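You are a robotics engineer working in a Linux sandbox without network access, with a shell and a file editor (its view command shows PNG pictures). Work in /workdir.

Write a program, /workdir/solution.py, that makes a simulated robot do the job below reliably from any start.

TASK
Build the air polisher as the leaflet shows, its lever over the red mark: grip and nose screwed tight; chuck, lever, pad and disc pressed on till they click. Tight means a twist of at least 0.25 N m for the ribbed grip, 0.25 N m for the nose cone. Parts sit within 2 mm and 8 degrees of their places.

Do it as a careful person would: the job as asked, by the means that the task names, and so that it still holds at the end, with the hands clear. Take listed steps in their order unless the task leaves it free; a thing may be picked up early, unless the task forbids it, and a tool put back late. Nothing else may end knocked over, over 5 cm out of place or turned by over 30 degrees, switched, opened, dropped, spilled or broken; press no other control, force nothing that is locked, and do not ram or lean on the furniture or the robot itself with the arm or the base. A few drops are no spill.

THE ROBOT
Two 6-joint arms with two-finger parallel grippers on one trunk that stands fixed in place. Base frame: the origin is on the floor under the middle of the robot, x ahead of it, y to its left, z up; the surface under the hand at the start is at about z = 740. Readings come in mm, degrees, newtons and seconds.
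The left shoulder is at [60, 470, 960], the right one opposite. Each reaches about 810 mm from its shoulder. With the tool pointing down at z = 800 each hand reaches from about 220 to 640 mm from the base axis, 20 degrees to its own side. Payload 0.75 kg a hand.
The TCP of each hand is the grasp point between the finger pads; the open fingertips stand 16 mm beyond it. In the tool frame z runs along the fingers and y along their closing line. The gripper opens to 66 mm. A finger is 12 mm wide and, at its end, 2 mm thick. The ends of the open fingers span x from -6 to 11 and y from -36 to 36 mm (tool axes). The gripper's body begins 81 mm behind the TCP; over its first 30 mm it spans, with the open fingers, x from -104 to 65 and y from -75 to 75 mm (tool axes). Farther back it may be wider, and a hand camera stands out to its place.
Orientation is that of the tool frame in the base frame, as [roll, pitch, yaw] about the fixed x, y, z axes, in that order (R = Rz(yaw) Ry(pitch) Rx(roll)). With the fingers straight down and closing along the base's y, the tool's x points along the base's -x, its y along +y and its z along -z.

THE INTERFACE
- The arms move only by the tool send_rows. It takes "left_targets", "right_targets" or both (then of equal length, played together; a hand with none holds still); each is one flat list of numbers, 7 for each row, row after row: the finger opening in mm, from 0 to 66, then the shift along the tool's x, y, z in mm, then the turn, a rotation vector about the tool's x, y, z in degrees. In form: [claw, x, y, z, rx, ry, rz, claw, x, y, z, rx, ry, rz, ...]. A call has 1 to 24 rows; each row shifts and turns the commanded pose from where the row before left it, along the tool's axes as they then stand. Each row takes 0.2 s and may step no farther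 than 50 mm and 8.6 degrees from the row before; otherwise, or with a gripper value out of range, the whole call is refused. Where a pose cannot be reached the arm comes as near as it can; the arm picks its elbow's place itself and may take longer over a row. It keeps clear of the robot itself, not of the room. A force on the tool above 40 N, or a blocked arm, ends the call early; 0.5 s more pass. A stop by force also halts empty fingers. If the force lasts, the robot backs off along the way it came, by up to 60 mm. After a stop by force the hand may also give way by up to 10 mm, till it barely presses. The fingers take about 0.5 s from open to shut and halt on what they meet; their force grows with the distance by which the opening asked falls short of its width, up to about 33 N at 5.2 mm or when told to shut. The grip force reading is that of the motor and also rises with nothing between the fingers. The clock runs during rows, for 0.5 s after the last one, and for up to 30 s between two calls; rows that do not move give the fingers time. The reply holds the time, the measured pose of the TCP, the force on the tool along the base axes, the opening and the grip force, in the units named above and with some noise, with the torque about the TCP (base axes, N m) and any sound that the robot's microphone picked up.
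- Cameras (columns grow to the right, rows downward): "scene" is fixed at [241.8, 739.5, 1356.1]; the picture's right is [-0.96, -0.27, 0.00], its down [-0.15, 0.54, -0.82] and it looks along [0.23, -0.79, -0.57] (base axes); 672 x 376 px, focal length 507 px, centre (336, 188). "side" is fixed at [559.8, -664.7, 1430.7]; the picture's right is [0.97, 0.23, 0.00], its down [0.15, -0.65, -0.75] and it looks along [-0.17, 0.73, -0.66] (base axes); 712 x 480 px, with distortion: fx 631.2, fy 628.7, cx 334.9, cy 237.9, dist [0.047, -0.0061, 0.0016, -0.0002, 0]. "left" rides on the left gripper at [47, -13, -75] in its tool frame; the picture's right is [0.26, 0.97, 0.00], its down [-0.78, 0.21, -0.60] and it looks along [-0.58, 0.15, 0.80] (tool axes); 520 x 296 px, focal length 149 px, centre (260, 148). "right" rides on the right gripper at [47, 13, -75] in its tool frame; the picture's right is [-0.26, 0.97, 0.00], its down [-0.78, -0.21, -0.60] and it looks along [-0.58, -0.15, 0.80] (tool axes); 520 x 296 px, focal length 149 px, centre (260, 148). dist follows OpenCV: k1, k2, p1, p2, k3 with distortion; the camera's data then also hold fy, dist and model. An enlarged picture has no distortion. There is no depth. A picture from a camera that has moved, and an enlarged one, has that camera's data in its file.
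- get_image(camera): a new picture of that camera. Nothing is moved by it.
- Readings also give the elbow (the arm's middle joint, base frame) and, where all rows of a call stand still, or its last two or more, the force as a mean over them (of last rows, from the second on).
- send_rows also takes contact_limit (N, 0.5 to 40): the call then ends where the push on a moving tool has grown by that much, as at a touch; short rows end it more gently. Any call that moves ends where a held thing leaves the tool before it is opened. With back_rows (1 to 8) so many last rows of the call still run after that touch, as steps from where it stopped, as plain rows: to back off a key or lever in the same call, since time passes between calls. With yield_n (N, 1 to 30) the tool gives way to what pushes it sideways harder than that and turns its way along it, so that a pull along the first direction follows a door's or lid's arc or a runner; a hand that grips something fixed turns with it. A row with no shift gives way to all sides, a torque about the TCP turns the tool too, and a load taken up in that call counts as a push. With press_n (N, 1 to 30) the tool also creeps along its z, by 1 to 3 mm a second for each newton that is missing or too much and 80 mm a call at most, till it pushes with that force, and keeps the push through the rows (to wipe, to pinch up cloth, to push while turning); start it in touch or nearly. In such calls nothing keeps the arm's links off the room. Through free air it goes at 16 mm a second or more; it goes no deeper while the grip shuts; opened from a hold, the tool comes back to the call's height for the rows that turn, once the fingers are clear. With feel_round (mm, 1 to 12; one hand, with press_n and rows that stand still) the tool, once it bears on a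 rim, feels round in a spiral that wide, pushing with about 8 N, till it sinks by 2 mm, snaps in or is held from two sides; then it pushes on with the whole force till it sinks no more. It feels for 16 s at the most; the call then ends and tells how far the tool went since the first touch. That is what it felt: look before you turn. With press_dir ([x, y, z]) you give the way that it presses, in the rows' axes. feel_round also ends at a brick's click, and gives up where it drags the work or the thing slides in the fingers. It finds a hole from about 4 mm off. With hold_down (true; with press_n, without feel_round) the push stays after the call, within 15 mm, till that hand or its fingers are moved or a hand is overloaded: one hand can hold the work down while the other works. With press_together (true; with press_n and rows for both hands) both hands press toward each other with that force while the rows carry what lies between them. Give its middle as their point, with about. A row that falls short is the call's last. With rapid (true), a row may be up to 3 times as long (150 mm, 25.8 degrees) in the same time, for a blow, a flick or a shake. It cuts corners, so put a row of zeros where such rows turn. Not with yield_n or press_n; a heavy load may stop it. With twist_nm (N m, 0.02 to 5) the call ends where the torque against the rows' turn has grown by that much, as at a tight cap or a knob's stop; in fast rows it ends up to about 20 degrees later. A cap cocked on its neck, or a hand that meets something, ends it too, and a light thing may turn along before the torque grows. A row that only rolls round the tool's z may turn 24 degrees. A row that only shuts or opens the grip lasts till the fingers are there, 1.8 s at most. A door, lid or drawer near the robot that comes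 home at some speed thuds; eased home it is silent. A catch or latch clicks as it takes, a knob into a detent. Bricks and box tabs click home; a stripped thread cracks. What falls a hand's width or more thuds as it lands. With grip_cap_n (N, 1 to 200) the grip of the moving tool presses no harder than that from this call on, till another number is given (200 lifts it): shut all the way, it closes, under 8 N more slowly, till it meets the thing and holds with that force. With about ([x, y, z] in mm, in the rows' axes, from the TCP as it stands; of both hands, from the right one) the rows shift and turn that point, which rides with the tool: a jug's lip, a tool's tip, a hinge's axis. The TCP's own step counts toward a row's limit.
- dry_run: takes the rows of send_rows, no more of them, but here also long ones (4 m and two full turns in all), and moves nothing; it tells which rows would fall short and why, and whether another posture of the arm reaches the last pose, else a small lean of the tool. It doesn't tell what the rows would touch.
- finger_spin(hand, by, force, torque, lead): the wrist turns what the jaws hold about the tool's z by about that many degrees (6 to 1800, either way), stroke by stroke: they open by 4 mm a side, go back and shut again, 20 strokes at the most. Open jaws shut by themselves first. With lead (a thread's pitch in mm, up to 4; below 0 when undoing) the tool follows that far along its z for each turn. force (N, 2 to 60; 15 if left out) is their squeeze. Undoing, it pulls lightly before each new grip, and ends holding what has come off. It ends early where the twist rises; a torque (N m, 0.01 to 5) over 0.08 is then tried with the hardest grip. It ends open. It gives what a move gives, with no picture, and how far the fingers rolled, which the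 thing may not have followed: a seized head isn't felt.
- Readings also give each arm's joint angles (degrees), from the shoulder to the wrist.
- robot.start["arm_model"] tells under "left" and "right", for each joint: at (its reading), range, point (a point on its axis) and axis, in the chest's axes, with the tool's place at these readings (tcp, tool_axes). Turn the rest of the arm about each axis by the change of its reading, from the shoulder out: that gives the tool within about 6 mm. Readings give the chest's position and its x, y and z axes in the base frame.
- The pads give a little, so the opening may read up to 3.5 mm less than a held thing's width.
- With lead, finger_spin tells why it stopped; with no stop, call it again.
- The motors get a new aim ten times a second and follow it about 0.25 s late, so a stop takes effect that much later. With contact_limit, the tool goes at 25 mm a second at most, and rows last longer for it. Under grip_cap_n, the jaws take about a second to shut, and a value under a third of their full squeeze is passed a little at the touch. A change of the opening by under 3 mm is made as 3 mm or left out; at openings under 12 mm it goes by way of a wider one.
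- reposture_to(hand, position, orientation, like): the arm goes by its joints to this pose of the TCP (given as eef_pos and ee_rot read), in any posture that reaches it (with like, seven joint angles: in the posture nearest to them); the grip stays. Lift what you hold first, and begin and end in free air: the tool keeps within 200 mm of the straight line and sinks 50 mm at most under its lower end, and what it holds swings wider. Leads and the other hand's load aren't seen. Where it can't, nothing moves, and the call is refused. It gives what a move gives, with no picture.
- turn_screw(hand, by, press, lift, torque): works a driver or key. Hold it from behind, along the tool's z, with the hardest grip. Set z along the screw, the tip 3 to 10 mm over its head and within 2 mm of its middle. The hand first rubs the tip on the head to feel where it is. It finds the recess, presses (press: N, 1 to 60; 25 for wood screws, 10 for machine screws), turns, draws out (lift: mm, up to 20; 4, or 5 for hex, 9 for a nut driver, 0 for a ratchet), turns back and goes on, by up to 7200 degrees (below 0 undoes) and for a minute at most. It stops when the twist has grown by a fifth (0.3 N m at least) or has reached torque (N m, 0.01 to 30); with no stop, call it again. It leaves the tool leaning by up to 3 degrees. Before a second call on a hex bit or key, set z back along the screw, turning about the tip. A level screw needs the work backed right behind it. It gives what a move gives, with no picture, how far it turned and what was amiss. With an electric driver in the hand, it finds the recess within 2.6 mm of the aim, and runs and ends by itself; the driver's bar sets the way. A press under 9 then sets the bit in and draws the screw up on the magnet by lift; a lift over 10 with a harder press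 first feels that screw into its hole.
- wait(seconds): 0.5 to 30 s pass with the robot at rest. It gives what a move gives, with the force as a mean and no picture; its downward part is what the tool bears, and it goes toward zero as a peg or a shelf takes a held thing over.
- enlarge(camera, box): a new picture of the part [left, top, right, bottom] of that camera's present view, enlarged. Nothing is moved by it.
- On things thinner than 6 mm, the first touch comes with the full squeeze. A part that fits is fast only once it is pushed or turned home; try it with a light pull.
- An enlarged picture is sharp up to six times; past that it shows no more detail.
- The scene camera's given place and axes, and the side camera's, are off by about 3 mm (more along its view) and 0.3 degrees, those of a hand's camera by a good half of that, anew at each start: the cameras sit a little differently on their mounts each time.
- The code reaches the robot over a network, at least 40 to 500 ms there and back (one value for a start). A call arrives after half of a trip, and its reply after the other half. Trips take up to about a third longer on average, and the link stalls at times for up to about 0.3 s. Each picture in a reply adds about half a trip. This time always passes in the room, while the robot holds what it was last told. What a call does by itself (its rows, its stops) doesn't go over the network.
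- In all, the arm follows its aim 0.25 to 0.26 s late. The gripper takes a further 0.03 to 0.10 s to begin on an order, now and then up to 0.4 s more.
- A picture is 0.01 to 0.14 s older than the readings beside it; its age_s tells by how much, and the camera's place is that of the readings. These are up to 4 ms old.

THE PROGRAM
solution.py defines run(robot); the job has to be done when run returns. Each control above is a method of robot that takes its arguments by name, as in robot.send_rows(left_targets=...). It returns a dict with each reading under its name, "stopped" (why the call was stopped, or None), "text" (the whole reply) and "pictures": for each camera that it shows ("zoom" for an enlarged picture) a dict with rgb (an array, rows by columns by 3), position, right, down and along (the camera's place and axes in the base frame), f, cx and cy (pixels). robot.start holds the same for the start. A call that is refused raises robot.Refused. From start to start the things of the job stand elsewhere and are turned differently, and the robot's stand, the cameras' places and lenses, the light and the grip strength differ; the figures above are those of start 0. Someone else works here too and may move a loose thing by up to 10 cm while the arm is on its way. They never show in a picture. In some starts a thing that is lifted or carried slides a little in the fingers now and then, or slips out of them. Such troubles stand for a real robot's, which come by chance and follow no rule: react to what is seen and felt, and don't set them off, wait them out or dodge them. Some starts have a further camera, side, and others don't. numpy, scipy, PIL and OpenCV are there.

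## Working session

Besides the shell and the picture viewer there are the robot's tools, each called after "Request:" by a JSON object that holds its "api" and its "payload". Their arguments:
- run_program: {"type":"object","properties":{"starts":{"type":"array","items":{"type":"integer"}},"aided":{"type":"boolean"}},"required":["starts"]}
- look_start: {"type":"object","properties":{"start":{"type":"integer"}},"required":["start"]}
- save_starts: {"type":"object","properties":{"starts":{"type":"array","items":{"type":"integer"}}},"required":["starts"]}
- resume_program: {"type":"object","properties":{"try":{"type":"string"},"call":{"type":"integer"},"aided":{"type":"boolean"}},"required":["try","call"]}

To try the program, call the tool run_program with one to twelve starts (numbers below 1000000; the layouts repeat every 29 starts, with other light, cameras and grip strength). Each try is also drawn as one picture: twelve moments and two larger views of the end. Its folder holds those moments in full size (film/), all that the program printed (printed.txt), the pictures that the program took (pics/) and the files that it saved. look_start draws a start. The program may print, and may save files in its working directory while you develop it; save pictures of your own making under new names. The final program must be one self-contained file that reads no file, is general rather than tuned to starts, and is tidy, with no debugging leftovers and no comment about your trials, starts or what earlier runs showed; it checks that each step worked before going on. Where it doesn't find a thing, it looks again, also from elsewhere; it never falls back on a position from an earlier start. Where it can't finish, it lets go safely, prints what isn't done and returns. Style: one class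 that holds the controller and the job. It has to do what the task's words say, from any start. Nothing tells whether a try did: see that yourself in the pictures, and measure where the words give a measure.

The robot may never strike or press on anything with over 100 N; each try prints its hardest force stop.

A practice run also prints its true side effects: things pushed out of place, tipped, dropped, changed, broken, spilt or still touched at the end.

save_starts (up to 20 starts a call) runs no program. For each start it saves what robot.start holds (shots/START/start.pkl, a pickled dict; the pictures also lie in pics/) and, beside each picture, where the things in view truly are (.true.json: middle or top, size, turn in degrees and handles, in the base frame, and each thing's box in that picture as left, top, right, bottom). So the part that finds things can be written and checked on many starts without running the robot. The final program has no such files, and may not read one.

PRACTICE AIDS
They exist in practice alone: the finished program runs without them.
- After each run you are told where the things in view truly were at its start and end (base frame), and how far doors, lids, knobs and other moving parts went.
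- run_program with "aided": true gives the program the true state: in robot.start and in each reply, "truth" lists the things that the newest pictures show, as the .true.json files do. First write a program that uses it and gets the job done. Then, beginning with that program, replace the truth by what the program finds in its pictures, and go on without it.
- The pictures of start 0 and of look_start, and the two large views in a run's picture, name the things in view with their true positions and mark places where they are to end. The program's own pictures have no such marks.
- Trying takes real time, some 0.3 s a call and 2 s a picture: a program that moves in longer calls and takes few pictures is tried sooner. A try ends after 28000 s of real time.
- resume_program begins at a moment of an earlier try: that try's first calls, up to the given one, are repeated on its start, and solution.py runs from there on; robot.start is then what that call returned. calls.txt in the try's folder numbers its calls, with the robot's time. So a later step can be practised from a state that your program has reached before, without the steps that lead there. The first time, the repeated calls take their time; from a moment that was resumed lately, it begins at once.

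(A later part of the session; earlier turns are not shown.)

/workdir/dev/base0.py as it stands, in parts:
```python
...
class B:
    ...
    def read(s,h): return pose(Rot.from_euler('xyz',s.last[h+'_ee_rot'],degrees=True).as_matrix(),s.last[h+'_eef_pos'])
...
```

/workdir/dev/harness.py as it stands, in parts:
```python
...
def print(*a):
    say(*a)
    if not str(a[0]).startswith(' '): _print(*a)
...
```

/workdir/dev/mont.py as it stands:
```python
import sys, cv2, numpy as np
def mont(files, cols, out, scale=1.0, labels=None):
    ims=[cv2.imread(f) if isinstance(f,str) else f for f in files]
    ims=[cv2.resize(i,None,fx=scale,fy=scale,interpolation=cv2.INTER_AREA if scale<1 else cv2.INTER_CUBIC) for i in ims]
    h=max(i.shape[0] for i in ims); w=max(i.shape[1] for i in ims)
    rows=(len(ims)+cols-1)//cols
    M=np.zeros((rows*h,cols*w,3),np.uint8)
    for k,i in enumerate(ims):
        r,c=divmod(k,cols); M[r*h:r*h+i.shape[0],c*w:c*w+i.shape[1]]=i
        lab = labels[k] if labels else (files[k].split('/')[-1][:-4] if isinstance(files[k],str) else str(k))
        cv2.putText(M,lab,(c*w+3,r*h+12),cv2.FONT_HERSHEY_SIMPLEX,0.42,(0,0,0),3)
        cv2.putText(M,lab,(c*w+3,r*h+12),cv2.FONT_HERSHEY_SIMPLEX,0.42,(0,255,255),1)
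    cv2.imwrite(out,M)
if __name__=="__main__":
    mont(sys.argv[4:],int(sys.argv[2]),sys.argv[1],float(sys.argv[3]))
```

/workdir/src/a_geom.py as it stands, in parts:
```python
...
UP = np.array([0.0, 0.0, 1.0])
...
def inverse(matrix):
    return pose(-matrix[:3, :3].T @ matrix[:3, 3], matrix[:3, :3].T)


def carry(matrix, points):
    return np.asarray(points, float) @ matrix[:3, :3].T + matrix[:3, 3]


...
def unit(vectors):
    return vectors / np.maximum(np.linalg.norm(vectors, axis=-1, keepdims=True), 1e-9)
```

```bash
cd /workdir; sed -n 380,733p src/g_robot.py
```

```text
        self.send(arm, [arm.aim], **options)

    def rest(self, arm):
        """Sets the command so that no joint pushes or creeps."""
        self.forget_turn(arm)
        self.send(arm, ramp(arm.aim, self.aim_at(arm, arm.angles, 0), 5.0))

    def travel(self, arm, target):
        """Moves to a pose over everything that stands on the table."""
        start = world(arm.tool)
        below = 25.0 if arm.held is None else max(25.0, start[2, 3] - carry(world(arm.held), arm.held.form.points)[:, 2].min())
        height = TABLE + 40
        for thing in self.things.values():
            place = world(thing)
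            if thing is not arm.held and distance_to(place[:2, 3], start[:2, 3], target[:2, 3]) < 130:
                height = max(height, carry(place, thing.form.points)[:, 2].max())
        height += below + 12
        if start[2, 3] < height - 3:
            self.glide(arm, shifted(start, UP * (height - start[2, 3])))
        self.glide(arm, shifted(target, UP * max(0, height - target[2, 3])), pace=30)
        if target[2, 3] < height:
            self.glide(arm, target)

    # ------------------------------------------------------------ taking a part

    def other(self, arm):
        return self.arms["left" if arm.hand == "right" else "right"]

    def bearing(self, arm, point):
        return np.arctan2(*(point - arm.shoulder)[1::-1])

    def strain(self, arm, place):
        """How awkward a pose is for an arm; infinite where it is out of reach."""
        wrist = carry(place, (0, 0, -200)) - arm.shoulder
        if np.linalg.norm(wrist) > 598:
            return np.inf
        guess = np.array([-np.arctan2(wrist[1], wrist[0]), 25 * DEG, 95 * DEG, 0, 40 * DEG, 0])
        angles, miss = self.angles_for(arm, place, guess)
        if miss > 0.5 or (np.abs(angles - arm.chain.limits.T) < 4 * DEG).any() or angles[4] < 8 * DEG:
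            return np.inf
        return (np.exp((np.linalg.norm(wrist) - 585) / 10) + (0.25 / np.sin(angles[4])) ** 2
                + (angles[3] / (60 * DEG)) ** 2 + (angles[5] / (90 * DEG)) ** 2)

    def seat_of(self, plan):
        return world(self.things[plan.base]) @ plan.seat

    def clearance(self, place, opening, points):
        """How far the open hand keeps from points while it comes down to a pose."""
        local = carry(inverse(place), (points - UP * np.arange(0, 100, 8)[:, None, None]).reshape(-1, 3))
        local[:, 1] = abs(local[:, 1])
        bodies = [(local - (0, opening / 2, 0), planes) for planes in FINGER.hulls] + [(local, planes) for planes in HAND.hulls]
        return min((spots @ planes[:, :3].T + planes[:, 3]).max(axis=1).min() for spots, planes in bodies)

    def choose_grasp(self, plan):
        """The arm, the tool's pose in the part's frame, and the part's yaw at its seat, that suit both ends best."""
        part = self.things[plan.name]
        place, seat, choices = world(part), self.seat_of(plan), []
        apart = [thing for thing in self.things.values() if thing is not part and thing.kind != "board"
                 and 20 < np.linalg.norm(world(thing)[:2, 3] - place[:2, 3]) < 220]
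        points = np.concatenate([[place[:3, 3] - 100 * UP]] + [carry(world(thing), thing.form.points[::8]) for thing in apart])
        for arm in self.arms.values():
            around = [yaw_of(place)] if plan.flat else self.bearing(arm, place[:3, 3]) + np.arange(-60, 61, 10) * DEG
            for lean, azimuth in product(np.array([20, 25, 30, 35, 40, 45]) * DEG, around):
                axes = place[:3, :3].T @ leaning(azimuth, lean)
                grasp = pose(plan.held_at - axes @ plan.spot, axes)
                yaw = yaw_of(seat) if plan.keyed else self.bearing(arm, seat[:3, 3]) - azimuth + yaw_of(place)
                cost = self.strain(arm, place @ grasp) + 2 * self.strain(arm, pose(seat[:3, 3], yaw=yaw) @ grasp)
                if cost < np.inf:
                    cost += ((lean - 30 * DEG) / (15 * DEG)) ** 2 + 3 * (plan.name not in BOARDS[arm.hand])
                    cost += np.exp(min(20, 2 - self.clearance(place @ grasp, min(OPEN, plan.width + 20), points) / 2))
                    choices.append((cost, len(choices), arm, grasp, yaw))
        if not choices:
            raise Trouble(f"the {plan.name} is out of reach")
        return min(choices)[2:]

    def see_part(self, arm, part, span):
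        """Looks at a part that stands by itself, with what is around it."""
        view = self.look(arm, carry(world(part), part.form.points.mean(axis=0)), span)
        if part.parent is not None:
            self.fit(view, [thing for thing in self.standing_on(lineage(part)[-1]) if thing is not part])
        return self.fit(view, [part]) >= 0.25

    def find_again(self, arm, part):
        """Looks for a part that is not where it was: first for its board, then for the part alone."""
        level, centre = spread((15, 15, 0.3), (0.03, 0.03, 10)), world(part)[:3, 3]
        around = np.arange(0, 360, 10) * DEG
        for back in (0, 70):
            azimuth = self.bearing(arm, centre)
            self.travel(arm, pose((*(centre - (40 + back) * heading(azimuth))[:2], TABLE + 140), leaning(azimuth, 20 * DEG)))
            view = self.look(arm, centre, 300)
            board = self.things[next(hand for hand in BOARDS if part.name in BOARDS[hand]) + " board"]
            self.loosen(board, spread((3, 3, 0), (0, 0, 2)))
            if self.fit(view, self.standing_on(board)) < 0.25:
                self.locate(view, board, board.local[:3, 3], 120, around, level)
            if self.fit(view, [part]) >= 0.3:
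                return
            foot = -part.form.points[:, 2].min()
            for height in (TABLE + BOARD_TOP + foot, TABLE + foot):
                if self.locate(view, part, (*centre[:2], height), 120, around, level, 0.3):
                    return
        raise Trouble(f"the {part.name} is not to be seen")

    def reach_for(self, plan):
        """Brings an open hand over a part, and follows the part if it has been moved."""
        part = self.things[plan.name]
        for _ in range(4):
            arm, grasp, yaw = self.choose_grasp(plan)
            known, arm.claw = world(part), OPEN
            self.make_room(self.other(arm), known[:3, 3])
            self.travel(arm, shifted(known @ grasp, UP * (part.form.points[:, 2].max() - plan.held_at[2] + 40)))
            self.loosen(lineage(part)[-1], spread((1, 1, 0), (0, 0, 0.5)) * (not among(self.things["fixture"], lineage(part))))
            self.loosen(part, spread((1.5, 1.5, 0), (0.3, 0.3, 2)))
            if not self.see_part(arm, part, 150):
                self.find_again(arm, part)
            elif np.linalg.norm(twist_between(known, world(part))[:3]) < 15:
                return arm, grasp, yaw
        raise Trouble(f"the {plan.name} is not where it was seen")

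    def close_on(self, arm, plan, grasp, **options):
        """Takes a part in the jaws."""
        part = self.things[plan.name]
        arm.claw = min(OPEN, plan.width + 20)
        self.glide(arm, shifted(world(part) @ grasp, UP * 9))
        if not self.see_part(arm, part, 40 + np.ptp(part.form.points, axis=0).max() * 0.8):
            raise Trouble(f"the {plan.name} is not where it was seen")
        self.settle(arm, plan.spot, carry(world(part), plan.held_at) + UP * 3, 1.0, 2.0)
        self.settle(arm, plan.spot, carry(world(part), plan.held_at), 0.5, 0.9)
        self.grip(arm, 0.0, **options)
        if not max(0.7, plan.width - 5) < arm.width < plan.width + 2:
            raise Trouble(f"the {plan.name} is not in the jaws")
        local = inverse(world(arm.tool)) @ world(part)
        local[1, 3] -= carry(local, plan.held_at)[1]
        if plan.flat:
            local[:3, :3] = turn(np.cross(local[:3, 1], (0, 1, 0))) @ local[:3, :3]
        part.parent, part.local, arm.held = arm.tool, local, part
        self.doubt(part, spread((1, 0.3, 1), (1, 2.5, 1), inverse(local) @ pose(plan.spot)))

    def fetch(self, plan):
        arm, grasp, yaw = self.reach_for(plan)
        mounted = among(self.things["fixture"], lineage(self.things[plan.name]))
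        self.close_on(arm, plan, grasp)
        if not mounted:
            self.steer(arm, plan.spot, carry(world(arm.tool), plan.spot) + UP * 18, free=False)
        return arm, yaw

    # ------------------------------------------------------------ putting a part in

    def watch(self, arm, point, back=135, beside=None):
        """Sets a free hand where its camera sees a point of the assembly, off the azimuth of the other hand."""
        azimuth = self.bearing(arm, point)
        if beside is not None:
            azimuth -= arm.side * np.clip(85 * DEG - arm.side * (beside - azimuth), 0, 35 * DEG)
        arm.claw = OPEN
        target = pose(point - back * heading(azimuth) + UP * 75, leaning(azimuth, 28 * DEG))
        target[2, 3] = max(target[2, 3], TABLE + 135)
        if np.linalg.norm(twist_between(world(arm.tool), target)[:3]) > 12:
            self.travel(arm, target)

    def make_room(self, arm, point):
        """Takes a free hand away from a place where the other is to work."""
        away = world(arm.tool)[:2, 3] - point[:2]
        if np.linalg.norm(away) < 120:
            self.watch(arm, point, 150)

    def observe(self, arm, point, span=60):
        """Looks with both hands at the assembly and at the part that one of them holds."""
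        stack, views = self.standing_on(self.things["fixture"]), [self.look(eye, point, span) for eye in (arm, self.other(arm))]
        for view in views:
            self.fit(view, stack)
        if arm.held is not None:
            slide = spread((0.2, 0.05, 0.2), (0.15, 0.5, 0.15), inverse(arm.held.local) @ pose(PAD))
            for factor in (1, 200):
                self.loosen(arm.held, slide * factor)
                if max([self.fit(view, [arm.held]) for view in views]) >= 0.25:
                    break
            else:
                raise Trouble(f"the {arm.held.name} is not to be seen in the jaws")
        return views

    def unsettle(self):
        """Allows for the play of the parts after they have been touched."""
        for thing in self.standing_on(self.things["fixture"]):
            if thing.parent is not None:
                self.loosen(thing, spread((0.1, 0.1, 0.05), (0.8, 0.8, 0) if thing.kind == "pin" else (0.15, 0.15, 0.4)))

    def point_of(self, mate):
        return carry(world(self.things[mate[1]]), mate[2])

    def height_over(self, arm, mate):
        return carry(world(arm.held), mate[0]) - self.point_of(mate)

    def is_in(self, arm, mate):
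        gap = self.height_over(arm, mate)
        return gap[2] < -1.6 and np.hypot(*gap[:2]) < 2.5 - 0.05 * gap[2]

    def approach(self, arm, plan, yaw):
        """Brings the held part upright over its first mate, from over the assembly or from beside it."""
        mate, part = plan.mates[0], arm.held
        top = max(carry(world(thing), thing.form.points)[:, 2].max() for thing in self.standing_on(self.things["fixture"]))
        clear = top - self.point_of(mate)[2] if plan.aside is None else 0.0
        aside = self.seat_of(plan)[:3, :3] @ (plan.aside or AXIS)

        def over(shift):
            upright = pose(yaw=yaw_of(self.seat_of(plan)) if plan.keyed else yaw)
            return shifted(upright, self.point_of(mate) + shift - carry(upright, mate[0])) @ inverse(part.local)

        self.watch(self.other(arm), self.point_of(mate) + UP * clear / 3, beside=np.arctan2(*over(0)[1::-1, 2]))
        self.travel(arm, over(UP * (clear + 22) + aside))
        self.unsettle()
        self.loosen(part, spread((1.5, 0.2, 1.5), (0.5, 3, 0.5), inverse(part.local) @ pose(PAD)))
        self.observe(arm, self.point_of(mate) + UP * (clear / 2 + 15), 125 + clear / 2)
        for _ in range(3):
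            self.glide(arm, over(UP * (clear + 7)), pace=6)
            self.observe(arm, self.point_of(mate) + UP * (clear + 6), 70)
            if np.linalg.norm(twist_between(world(arm.tool), over(0))[3:]) < 1.3 * DEG:
                break

    def enter(self, arm, mate):
        """Aligns the held part over a mate and dips it in; where it lands on the rim, lifts it and tries again."""
        own = lambda: carry(arm.held.local, mate[0])
        if self.height_over(arm, mate)[2] > 12:
            self.lower(arm, own(), self.point_of(mate) + UP * 5, near=2.5)
            self.observe(arm, self.point_of(mate) + UP * 4, 60)
        for attempt in range(12):
            slant = self.slant(arm, own())
            hole = self.point_of(mate) + heading(2.4 * attempt) * 0.25 * np.sqrt(attempt)
            self.settle(arm, own(), hole + 2.6 * slant, 0.35, 1.2)
            owed = 0.0
            while owed < 4 and not self.is_in(arm, mate):
                self.steer(arm, own(), hole - 3.2 * slant, pace=1.3, free=False)
                owed += 1 if self.height_over(arm, mate)[2] > 0.9 else 2
                print("   dip", self.height_over(arm, mate), self.reply[arm.hand + "_wrist_force"])
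            if self.is_in(arm, mate):
                self.unsettle()
                self.observe(arm, self.point_of(mate), 60)
                print("   seen", self.height_over(arm, mate))
                if self.is_in(arm, mate):
                    return
            print("   missed")
            self.settle(arm, own(), hole + 5 * slant, 3, 2.0, free=False)
            self.unsettle()
            self.observe(arm, self.point_of(mate) + UP * 3, 55)
        raise Trouble(f"the {arm.held.name} does not go onto the {mate[1]}")

    def release(self, arm, plan):
        """Opens the jaws, draws back, and tells whether the part has come to rest in its place."""
        part, seat = arm.held, self.seat_of(plan)
        self.rest(arm)
        left = world(part)
        self.grip(arm, min(OPEN, plan.width + 14))
        arm.held = None
        fallen, cov = pose((*left[:2, 3], seat[2, 3]), yaw=yaw_of(left)), spread((0.6, 0.6, 1.0), (0.8, 0.8, 1.5))
        self.hand_over(part, self.things[plan.base], cov, fallen)
        self.glide(arm, shifted(world(arm.tool), UP * 28 - 22 * unit(world(arm.tool)[:3, 2] * (1, 1, 0))), pace=8)
        self.grip(arm, OPEN)
        self.unsettle()
        views = [self.look(eye, carry(fallen, (0, 0, part.form.points[:, 2].max() - 10)), 80) for eye in (arm, self.other(arm))]
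        for view in views:
            self.fit(view, [thing for thing in self.standing_on(self.things["fixture"]) if thing is not part])
        if part.kind == "vane" and self.is_sunk(plan, *views):
            self.hand_over(part, part.parent, spread(0.1, 0.1), self.seat_of(plan))
            return True
        shares = np.linspace(0, 1, int(max(0, left[2, 3] - seat[2, 3]) / 3) + 1)
        self.pick_guess(views, part, [between(fallen, left, share) for share in shares], cov)
        return max([self.fit(view, [part]) for view in views]) >= 0.25 and self.is_seated(plan)

    def is_sunk(self, plan, front, side):
        """Whether a vane's red shows in its slot, and not over it."""
        def red(view, x, y, z):
            return colour_at(view, carry(self.seat_of(plan), (x, y, z))) @ (1, -1, 0)

        inside = max(red(front, x, y, 39) for x in (-2, 0, 2) for y in (-0.7, 0.7)) - red(front, 2, 6, 40)
        over = max(red(side, x, 0, 44.5) for x in (-2, 0, 2)) - red(side, 2, 6, 40)
        print("  red", inside, over)
        return inside > 0.07 and over < inside / 2

    def is_seated(self, plan):
        off = inverse(self.seat_of(plan)) @ world(self.things[plan.name])
        print("  placed", plan.name, off[:3, 3], turn_of(off) / DEG)
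        return (np.hypot(*off[:2, 3]) < plan.within and abs(off[2, 3]) < 1.9 and tilt_of(off) < 6 * DEG
                and (not plan.keyed or abs(yaw_of(off)) < 6 * DEG))

    def insert(self, arm, plan, yaw):
        if not self.is_in(arm, plan.mates[0]):
            self.approach(arm, plan, yaw)
        for mate in plan.mates:
            if not self.is_in(arm, mate):
                self.enter(arm, mate)
        origin = arm.held.local[:3, 3]
        self.lower(arm, origin, self.seat_of(plan)[:3, 3] + UP * plan.let_go)
        print("   down", (inverse(self.seat_of(plan)) @ world(arm.held))[:3, 3], self.reply[arm.hand + "_wrist_force"])

    def mount(self, name):
        plan = STEPS[name]
        for _ in range(1):
            arm, yaw = self.fetch(plan)
            self.insert(arm, plan, yaw)
            if self.release(arm, plan):
                return
        raise Trouble(f"the {name} does not sit in its place")

    # ------------------------------------------------------------ turning

    def swing(self, arm, centre, angle, sink=0.0, pace=4 * DEG, **options):
        """Turns the tool about an upright axis."""
        start, count = shifted(world(arm.tool), -centre), int(abs(angle) / pace) + 1
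        shares = np.arange(1, count + 1) / count
        self.trace(arm, [pose(centre - UP * sink * share, yaw=angle * share) @ start for share in shares], **options)

    def turn_rotor(self, yaw, period, within):
        """Turns the rotor by its shaft, with a light grip, to a yaw or one that is a period off."""
        rotor, tail, arm = self.things["rotor"], self.things["tail"], self.arms["right"]
        plan = step("rotor", 8, PAD, (0, 0, 76), "tail", (0, 0, 39), [])
        for _ in range(6):
            angle, top = wrap(yaw - yaw_of(world(rotor)), period), carry(world(rotor), plan.held_at)
            print("   rotor off by", angle / DEG)
            if abs(angle) < within:
                return self.watch(arm, carry(world(rotor), (0, 0, 40)))
            angle /= np.ceil(abs(angle) / (50 * DEG))
            axes = leaning(self.bearing(arm, top) - angle / 2, 32 * DEG)
            grasp = pose(top - axes @ plan.spot, axes)
            self.watch(self.other(arm), carry(world(rotor), (0, 0, 50)), 150)
            arm.claw = 28
            if np.linalg.norm(carry(world(arm.tool), plan.spot) - top) > 10:
                self.travel(arm, shifted(grasp, UP * 30))
            self.close_on(arm, plan, inverse(world(rotor)) @ grasp, grip_cap_n=10)
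            self.swing(arm, top, angle, free=False)
            self.rest(arm)
            self.grip(arm, 28, grip_cap_n=200)
            arm.held = None
            self.hand_over(rotor, tail, spread(0.3, (0.5, 0.5, 4)), pose(self.seat_of(plan)[:3, 3], yaw=yaw_of(world(rotor))))
            self.unsettle()
            self.observe(arm, carry(world(rotor), (0, 0, 42)), 60)
        raise Trouble("the rotor does not turn")

    def mount_vane(self, name):
        plan, arm = STEPS[name], self.arms["left"]
        rotor = self.things["rotor"]
        yaw = self.bearing(arm, world(rotor)[:3, 3]) - yaw_of(plan.seat)
        if len(self.standing_on(rotor)) == 1:
            off = yaw - yaw_of(world(rotor))
            self.hand_over(rotor, rotor.parent, spread(0.2, (0.4, 0.4, 1)), world(rotor) @ pose(yaw=off - wrap(off, np.pi / 2)))
        self.turn_rotor(yaw, 2 * np.pi, 12 * DEG)
        self.mount(name)

    def stages(self):
        stages = [("survey", self.survey)]
        for name in STEPS:
            if name == "upper plate":
                stages.append(("rotor turn", lambda: self.turn_rotor(yaw_of(world(self.things["tail"])), np.pi / 2, 4 * DEG)))
            stages.append((name, lambda name=name: (self.mount_vane if "vane" in name else self.mount)(name)))
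        return stages
```

```bash
cd /workdir; cat mk.sh ov.sh dev/harness.py; cat dev/e6.py
```

```text
#!/bin/bash
# mk.sh UNTIL [RESUME-snapshot] [extra file]
cd /workdir
cat src/[a-g]_*.py dev/harness.py > solution.py
echo "UNTIL='$1'; RESUME='${2:+/workdir/$2}'" >> solution.py
[ -n "$3" ] && cat $3 >> solution.py
python -m py_compile solution.py
[ -n "$2" ] && python -c "
import pickle; print('call',pickle.load(open('$2','rb'))[0])"
exit 0
#!/bin/bash
# ov.sh RUN scale cols n1 n2 ...
d=$(ls -d /workdir/runs/$1*/ | head -1); s=$2; c=$3; shift 3
python /workdir/dev/mont.py /workdir/dev/m1.png $c $s $(for n in "$@"; do printf "$d/ov/%04d.jpg " $n; done)
# ---- development harness
import pickle, os, time, traceback, sys
np.set_printoptions(precision=2, suppress=True, linewidth=400)
class Counted:
    def __init__(s, robot, n): s.r, s.n, s.start, s.Refused = robot, n, robot.start, robot.Refused
    def __getattr__(s, k):
        f = getattr(s.r, k)
        def call(**a):
            r = f(**a); s.n += 1
            if 'pictures' in r and 'zoom' in r['pictures']: s.pic = r['pictures']['zoom']
            extra = [l for l in r['text'].split('\n') if not l.startswith(('time', 'left_', 'right_', 'chest', 'truth', 'stops so far', 'left joints', 'right joints'))]
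            if k not in ('enlarge', 'get_image') and extra: say('   #%d' % s.n, ' | '.join(extra)[:300])
            return r
        return call
LOG = open('log.txt', 'w')
_print = print
def say(*a):
    _print(*a, file=LOG, flush=True)
def print(*a):
    say(*a)
    if not str(a[0]).startswith(' '): _print(*a)
class Dev(Polisher):
    def fitted(self, view, samples, score, need):
        if need > 1: return
        n = view.n
        names = [s.thing.name for s in samples]
        say('      fit #%d %s %s n=%d %.2f%s' % (n, [a.hand for a in self.arms.values() if a.camera is view.camera], ','.join(names) if len(names) < 4 else names[0] + '+%d' % (len(names) - 1), count_of(samples), score, '' if score >= need else ' REJECTED'))
        if not hasattr(view, 'dev'):
            view.dev = cv2.resize(np.ascontiguousarray(view.rgb[..., ::-1]), None, fx=2, fy=2, interpolation=cv2.INTER_CUBIC)
        for s in samples:
            for p, g in zip(linearise(s, [])[0], agreement([s])):
                cv2.circle(view.dev, tuple(int(x) for x in np.rint(p * 2 + .5)), 1, ((0, 255, 0) if g > .3 else (255, 0, 255)) if score >= need else (0, 0, 255), -1)
        os.makedirs('ov', exist_ok=True); cv2.imwrite('ov/%04d.jpg' % view.n, view.dev, [1, 88])
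        pickle.dump(dict(rgb=view.rgb, f=view.f, centre=view.centre, camera=world(view.camera), things={k: (t.kind, world(t)) for k, t in self.things.items()},
                         fingers=[world(f) for a in self.arms.values() for f in a.fingers]), open('ov/%04d.pkl' % view.n, 'wb'))
    def look(self, *a):
        v = super().look(*a); v.n = self.robot.n; return v
    def settle(self, arm, point, goal, *a, **k):
        n = self.robot.n; r = super().settle(arm, point, goal, *a, **k)
        say('    settle', r, self.robot.n - n, 'calls', carry(world(arm.tool), point) - goal); return r
    def steer(self, arm, point, goal, *a, **k):
        g = carry(world(arm.tool), point) - goal; q = arm.angles; super().steer(arm, point, goal, *a, **k)
        say('        steer #%d' % self.robot.n, arm.hand[0], g, '->', carry(world(arm.tool), point) - goal, 'mv', ((arm.angles - q) / DEG)[[0, 1, 2, 4]], 'lag', ((backward(arm.chain, arm.aim, arm.angles)[0] - arm.angles) / DEG)[[0, 1, 2, 4]], 'band', (self.lags(arm, arm.angles, -1) / DEG)[[1, 2, 4]], (self.lags(arm, arm.angles, 1) / DEG)[[1, 2, 4]])
    def learn_lags(self, arm, before, ways):
        super().learn_lags(arm, before, ways)
        if LAGS: say('        #%d' % self.robot.n, arm.hand[0], 'want q', arm.angles / DEG, 'moved', (arm.angles - before) / DEG, 'lag', (backward(arm.chain, arm.aim, arm.angles)[0] - arm.angles) / DEG, 'drag', arm.drag / DEG)
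    def grip(self, arm, claw, **k):
        r = super().grip(arm, claw, **k); say('    grip #%d' % self.robot.n, claw, arm.width, self.reply[arm.hand + '_gripper_force']); return r
def run(robot):
    t0 = time.time()
    if RESUME:
        n, state = pickle.load(open(RESUME, 'rb')); job = Dev.__new__(Dev); job.__dict__.update(state); job.robot = Counted(robot, n)
        for t in job.things.values(): t.form = SHAPES[t.kind]
    else:
        job = Dev(Counted(robot, 0)); job.done = []
    try:
        for name, stage in job.stages():
            if UNTIL in job.done: break
            if name in job.done: continue
            say('== %s at call %d, time %.0f, real %.0f' % (name, job.robot.n, job.reply['time'], time.time() - t0))
            stage(); job.done.append(name)
            pickle.dump((job.robot.n, {k: v for k, v in job.__dict__.items() if k != 'robot'}), open('snap_%s.pkl' % name.replace(' ', '_'), 'wb'))
            say('   offsets', *[a.offsets / DEG for a in job.arms.values()], 'base', *[twist_between(np.eye(4), a.base.local)[:3] for a in job.arms.values()])
            if name == 'survey':
                for k in ('left board', 'right board', 'fixture', 'tail', 'rotor'): say('  ', k, world(job.things[k])[:3, 3], round(yaw_of(world(job.things[k])) / DEG, 1))
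        if AFTER: AFTER(job)
    except Exception:
        print('FAILED in', name, traceback.format_exc()[-600:])
    print('done', job.done[-1:], 'calls', job.robot.n, 'real', round(time.time() - t0))
AFTER = None; LAGS = False
def truth(job,name):
    r=job.robot.get_image(camera='side')
    for t in r.get('truth',[]):
        if t['name']==name: return t['centre'],t['yaw'],t['tilt']
def AFTER(job):
    plan=STEPS['grip']; arm=job.arms['right']; left=job.arms['left']
    seat=job.seat_of(plan); c=seat[:3,3]
    az=job.bearing(left,c)-25*DEG
    job.travel(left,pose(c-175*heading(az)+UP*110,leaning(az,28*DEG)))
    h=lambda:(inverse(seat)@world(arm.held))[:3,3]
    job.lower(arm,arm.held.local[:3,3],c); print(' low',h(),job.reply['right_wrist_force'],truth(job,'ribbed grip'))
    b=job.bearing(arm,c); S=45*DEG
    azi=lambda:np.arctan2(*world(arm.tool)[1::-1,2])
    def stroke(to,sink,**o):
        spot=carry(world(arm.tool),PAD); a0=azi(); n=int(abs(to-a0)/(5*DEG))+1; P=[]
        for k in range(1,n+1):
            ax=leaning(a0+(to-a0)*k/n,30*DEG); P.append(pose(np.r_[c[:2],z[0]-sink*k/n]-ax@PAD,ax))
        job.trace(arm,P,**o)
    z=[carry(world(arm.tool),PAD)[2]]
    for k in range(18):
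        z[0]=carry(world(arm.tool),PAD)[2]-1.0
        stroke(b-S,0.4,free=False,twist_nm=0.6)
        r=job.reply
        print(' stroke',k,'az %.0f'%((azi()-b)/DEG),carry(world(arm.tool),PAD)-c,r['right_wrist_force'],r['right_moment'],r['stopped'],truth(job,'ribbed grip'))
        job.grip(arm,66.)
        z[0]=c[2]+67
        stroke(b+S,0)
        print(' back',carry(world(arm.tool),PAD)-c,job.reply['right_wrist_force'],job.reply['right_moment'])
        job.grip(arm,0.)
```

```bash
cd /workdir; grep -v "steer" runs/026_start0/log.txt | cut -c1-200 | head -120; ./ov.sh 026 0.62 3 790 792 793 835 837 838 866 868 869 895 897 898
```

```text
chuck [20.0, 20.0, 27.0] [756.0, 783.0] [340.0, -191.0, 769.0] None
backing pad [46.0, 45.0, 32.0] [744.0, 776.0] [485.0, -180.0, 760.0] None
fleece disc [51.0, 51.0, 13.0] [763.0, 776.0] [404.0, -259.0, 770.0] None
paddle lever [13.0, 14.0, 81.0] [745.0, 826.0] [484.0, -116.0, 785.0] None
motor parts board [200.0, 210.0, 16.0] [740.0, 756.0] [458.0, 185.0, 748.0] None
housing parts board [200.0, 210.0, 28.0] [740.0, 768.0] [406.0, -189.0, 754.0] None
    grip #769 66.0 66.0 0.0
    grip #771 66.0 66.0 0.1
      fit #772 ['right'] pin+5 n=254 0.10 REJECTED
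      fit #773 ['left'] pin+4 n=233 0.17 REJECTED
      fit #772 ['right'] grip n=334 0.46
      fit #773 ['left'] grip n=290 0.50
  placed grip [-0.23  0.71  4.96] [-0.86 -0.27 20.73]
      fit #778 ['right'] right board,nose,lever n=220 0.40
      fit #778 ['right'] pad n=122 0.42
      fit #780 ['right'] right board,nose n=122 0.44
      fit #780 ['right'] pad n=237 0.41
    settle True 2 calls [-0.43 -0.23 -1.71]
    settle True 1 calls [ 0.25  0.26 -0.45]
    grip #784 0.0 41.9 8.8
      fit #790 ['left'] pad n=206 0.38
      fit #792 ['left'] pad n=234 0.21 REJECTED
      fit #793 ['right'] pad n=213 0.19 REJECTED
    settle True 7 calls [-0.11 -0.34 -1.27]
    grip #805 60 59.8 0.0
      fit #810 ['right'] right board+3 n=348 0.43
      fit #810 ['right'] chuck n=65 0.33
      fit #812 ['right'] right board,nose,disc n=89 0.26
      fit #812 ['right'] chuck n=162 0.29
    settle False 8 calls [-0.69 -1.48 -3.09]
    settle False 8 calls [-0.84 -0.84 -1.85]
    grip #829 0.0 18.4 33.5
      fit #835 ['left'] chuck n=101 0.67
      fit #837 ['left'] chuck n=106 0.56
      fit #838 ['right'] chuck n=131 0.27
    settle True 1 calls [0.35 0.55 0.97]
    grip #844 34 33.6 0.0
      fit #849 ['right'] right board,nose,pad n=263 0.39
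      fit #849 ['right'] lever n=57 0.32
      fit #851 ['right'] right board,nose,pad n=288 0.35
      fit #851 ['right'] lever n=132 0.42
    settle True 2 calls [-0.21 -0.29 -2.08]
    settle True 6 calls [-0.02 -0.09 -0.69]
    grip #860 0.0 11.7 33.1
      fit #866 ['left'] lever n=118 0.74
      fit #868 ['left'] lever n=110 0.38
      fit #869 ['right'] lever n=98 0.50
    settle True 1 calls [-0.14  0.26  0.35]
    grip #877 27 26.9 0.0
      fit #882 ['right'] right board+3 n=383 0.31
      fit #882 ['right'] nose n=186 0.41
      fit #884 ['right'] right board,pad,lever n=210 0.39
      fit #884 ['right'] nose n=325 0.45
    settle True 1 calls [-1.26 -0.01 -2.02]
    settle True 3 calls [-0.35  0.23 -0.69]
    grip #889 0.0 56.4 32.8
      fit #895 ['left'] nose n=334 0.38
      fit #897 ['left'] nose n=375 0.38
      fit #898 ['right'] nose n=426 0.29
    settle True 5 calls [-0.61 -0.03 -1.24]
    grip #908 66 66.0 0.1
done ['spacer'] calls 909 real 172
```

View /workdir/dev/m1.png

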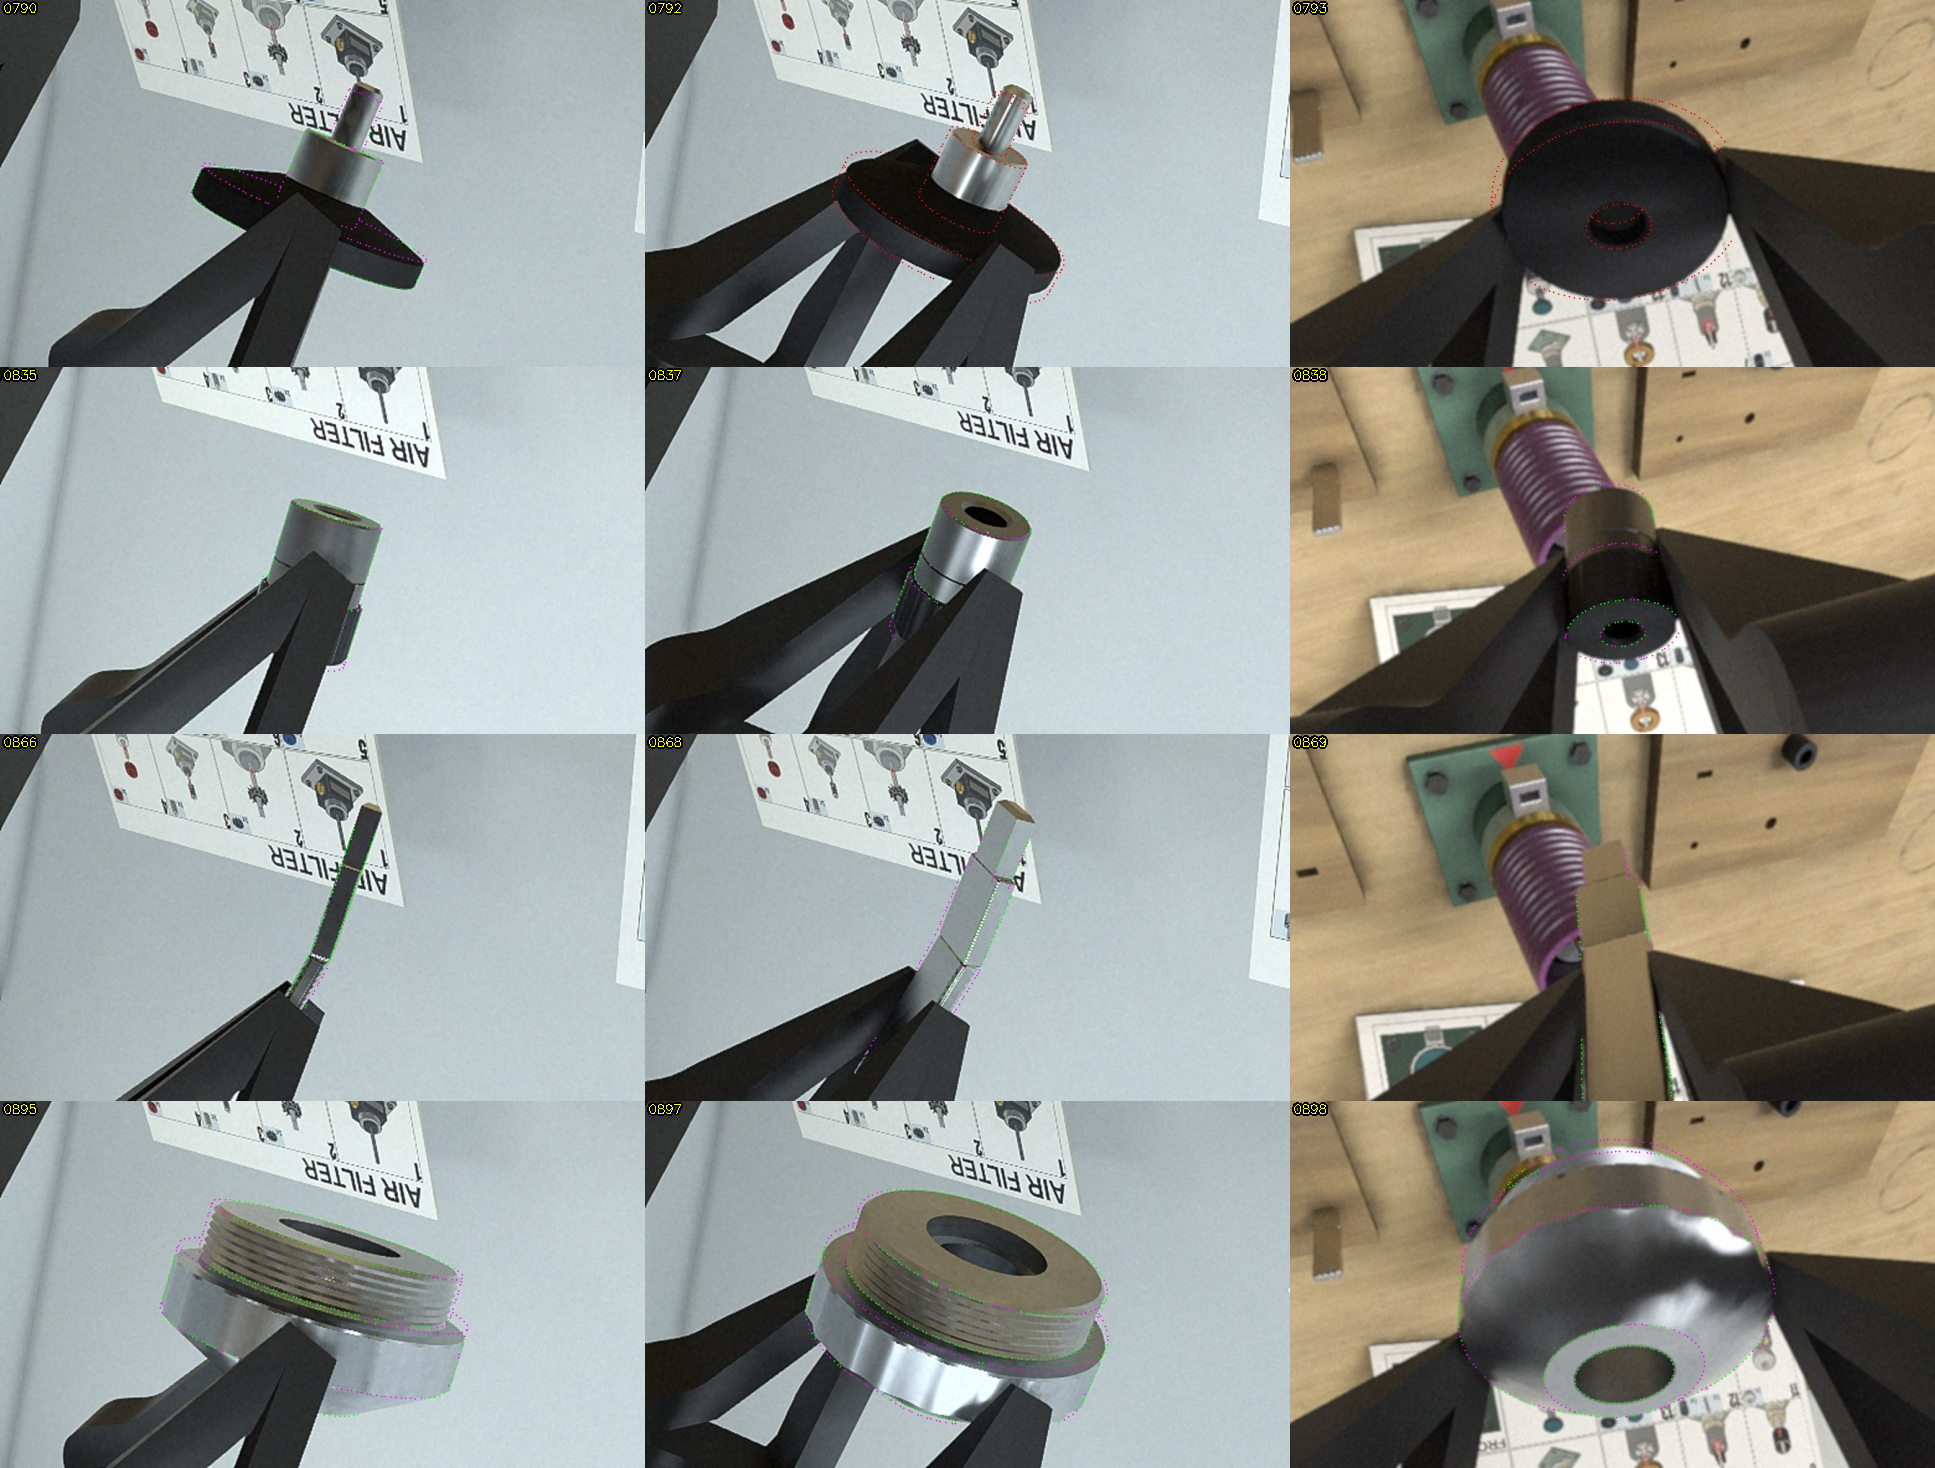

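View /workdir/dev/leaf.png

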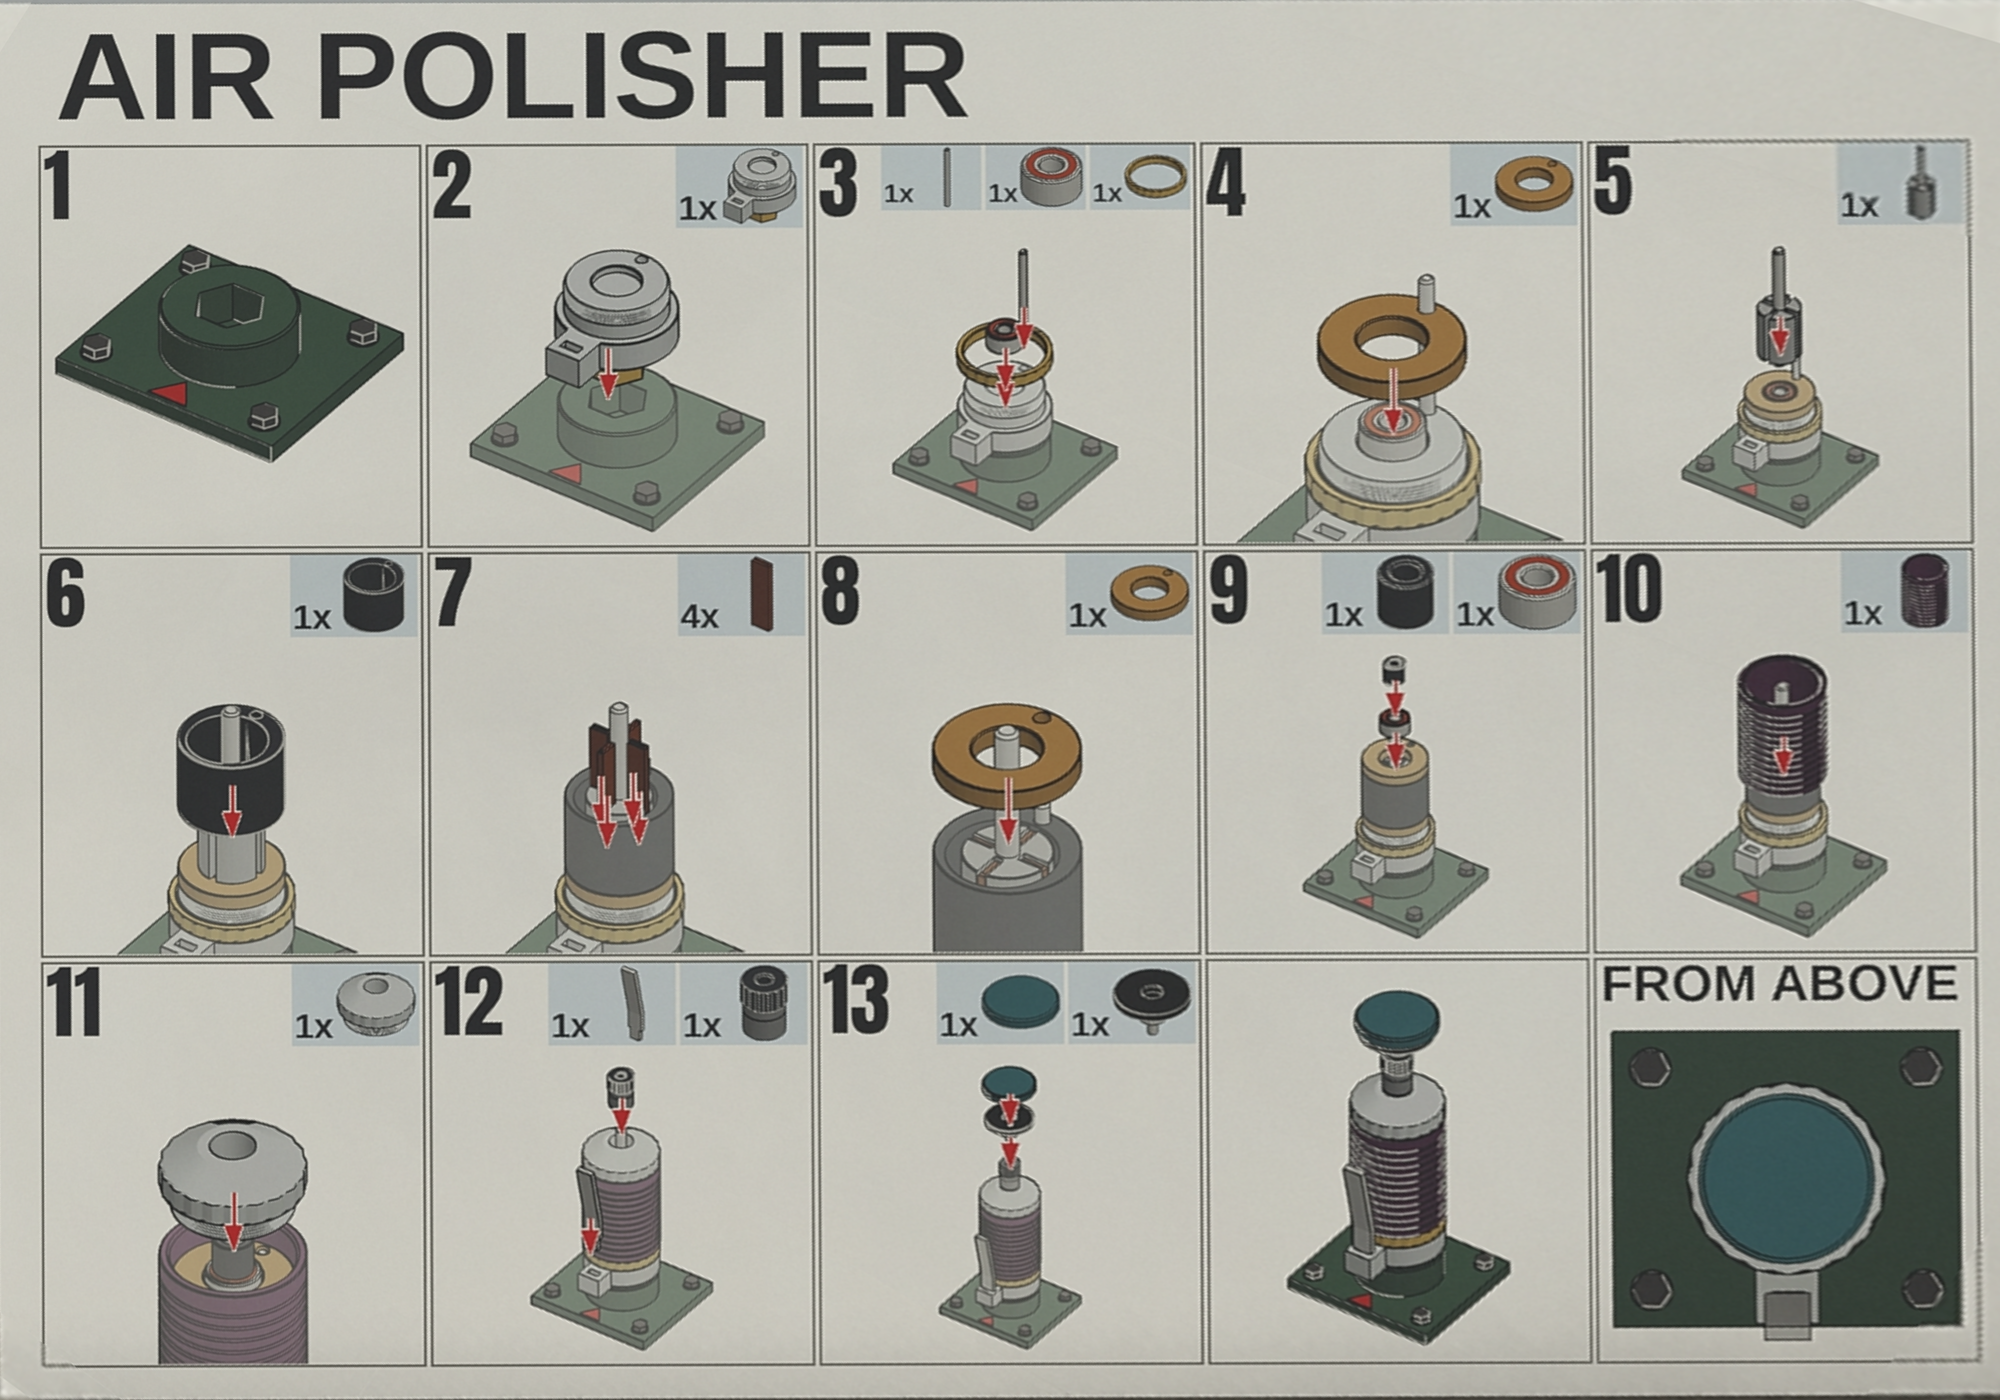

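```bash
cd /workdir; ls dev; cat > dev/rect.py <<'EOF'
import sys,pickle,numpy as np,cv2
exec(open('/workdir/src/a_geom.py').read())
out=[]
for arg in sys.argv[1:]:
    f,name=arg.split(':')
    d=pickle.load(open(f,'rb')); P=d['things'][name][1]; C=d['camera']
    eye=carry(inverse(P),C[:3,3]); r=unit(np.array([-eye[1],eye[0],0]))
    print(name,'eye',eye)
    S=10; xs=np.arange(-32,32,1/S); zs=np.arange(40,-16,-1/S) if name!='lever' else np.arange(42,-14,-1/S)
    X,Z=np.meshgrid(xs,zs); pts=X[...,None]*r+Z[...,None]*UP
    loc=carry(inverse(C)@P,pts); px=loc[...,:2]/loc[...,2:]*d['f']+d['centre']
    im=cv2.remap(np.ascontiguousarray(d['rgb'][...,::-1]),np.float32(px[...,0]),np.float32(px[...,1]),cv2.INTER_CUBIC)
    im=np.uint8(255*(im/255.)**0.6)
    for x in range(-30,31,5):
        u=int((x-xs[0])*S); cv2.line(im,(u,0),(u,len(zs)),(0,255,255) if x else (0,0,255),1); cv2.putText(im,str(x),(u+1,10),0,.35,(0,0,255))
    for z in range(-15,40,5):
        v=int((zs[0]-z)*S); cv2.line(im,(0,v),(len(xs),v),(0,255,255) if z else (0,0,255),1); cv2.putText(im,str(z),(1,v-2),0,.35,(0,0,255))
    out.append(im)
while len(out)%3: out.append(out[0]*0)
cv2.imwrite('/workdir/dev/m1.png',np.vstack([np.hstack(out[i:i+3]) for i in range(0,len(out),3)]))
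EOF
o=runs/026_start0/ov; python dev/rect.py $o/0790.pkl:pad $o/0835.pkl:chuck $o/0895.pkl:nose $o/0792.pkl:pad $o/0837.pkl:chuck $o/0866.pkl:lever
```

```text
armdata.pkl
armfit.py
base0.py
bundle.py
c1.py
c2.py
c3.py
c4.py
c5.py
c6.py
cams.pkl
cams2.pkl
e1.py
e2.py
e3.py
e4.py
e5.py
e6.py
e7.py
e8.py
fing.py
fing2.py
fingX.pkl
fr.py
fr2.py
fr3.py
fr4.py
fx.py
harness.py
lay.py
leaf.png
leaf.py
lib.py
m1.png
m2.png
meas.py
mont.py
old
plot.py
prof.py
q17.pkl
tr.py
v1.py
x1.py
pad eye [-85.41303649 174.06814149  -3.760973  ]
chuck eye [ 45.80389351 189.44677524 -23.40163138]
nose eye [-72.19079625 181.236397   -21.07221973]
pad eye [-158.7007575    88.0632535   -41.43186745]
chuck eye [-59.01029079 165.70215819 -68.95571241]
lever eye [  1.43949847 196.22827299 -10.27773621]
```

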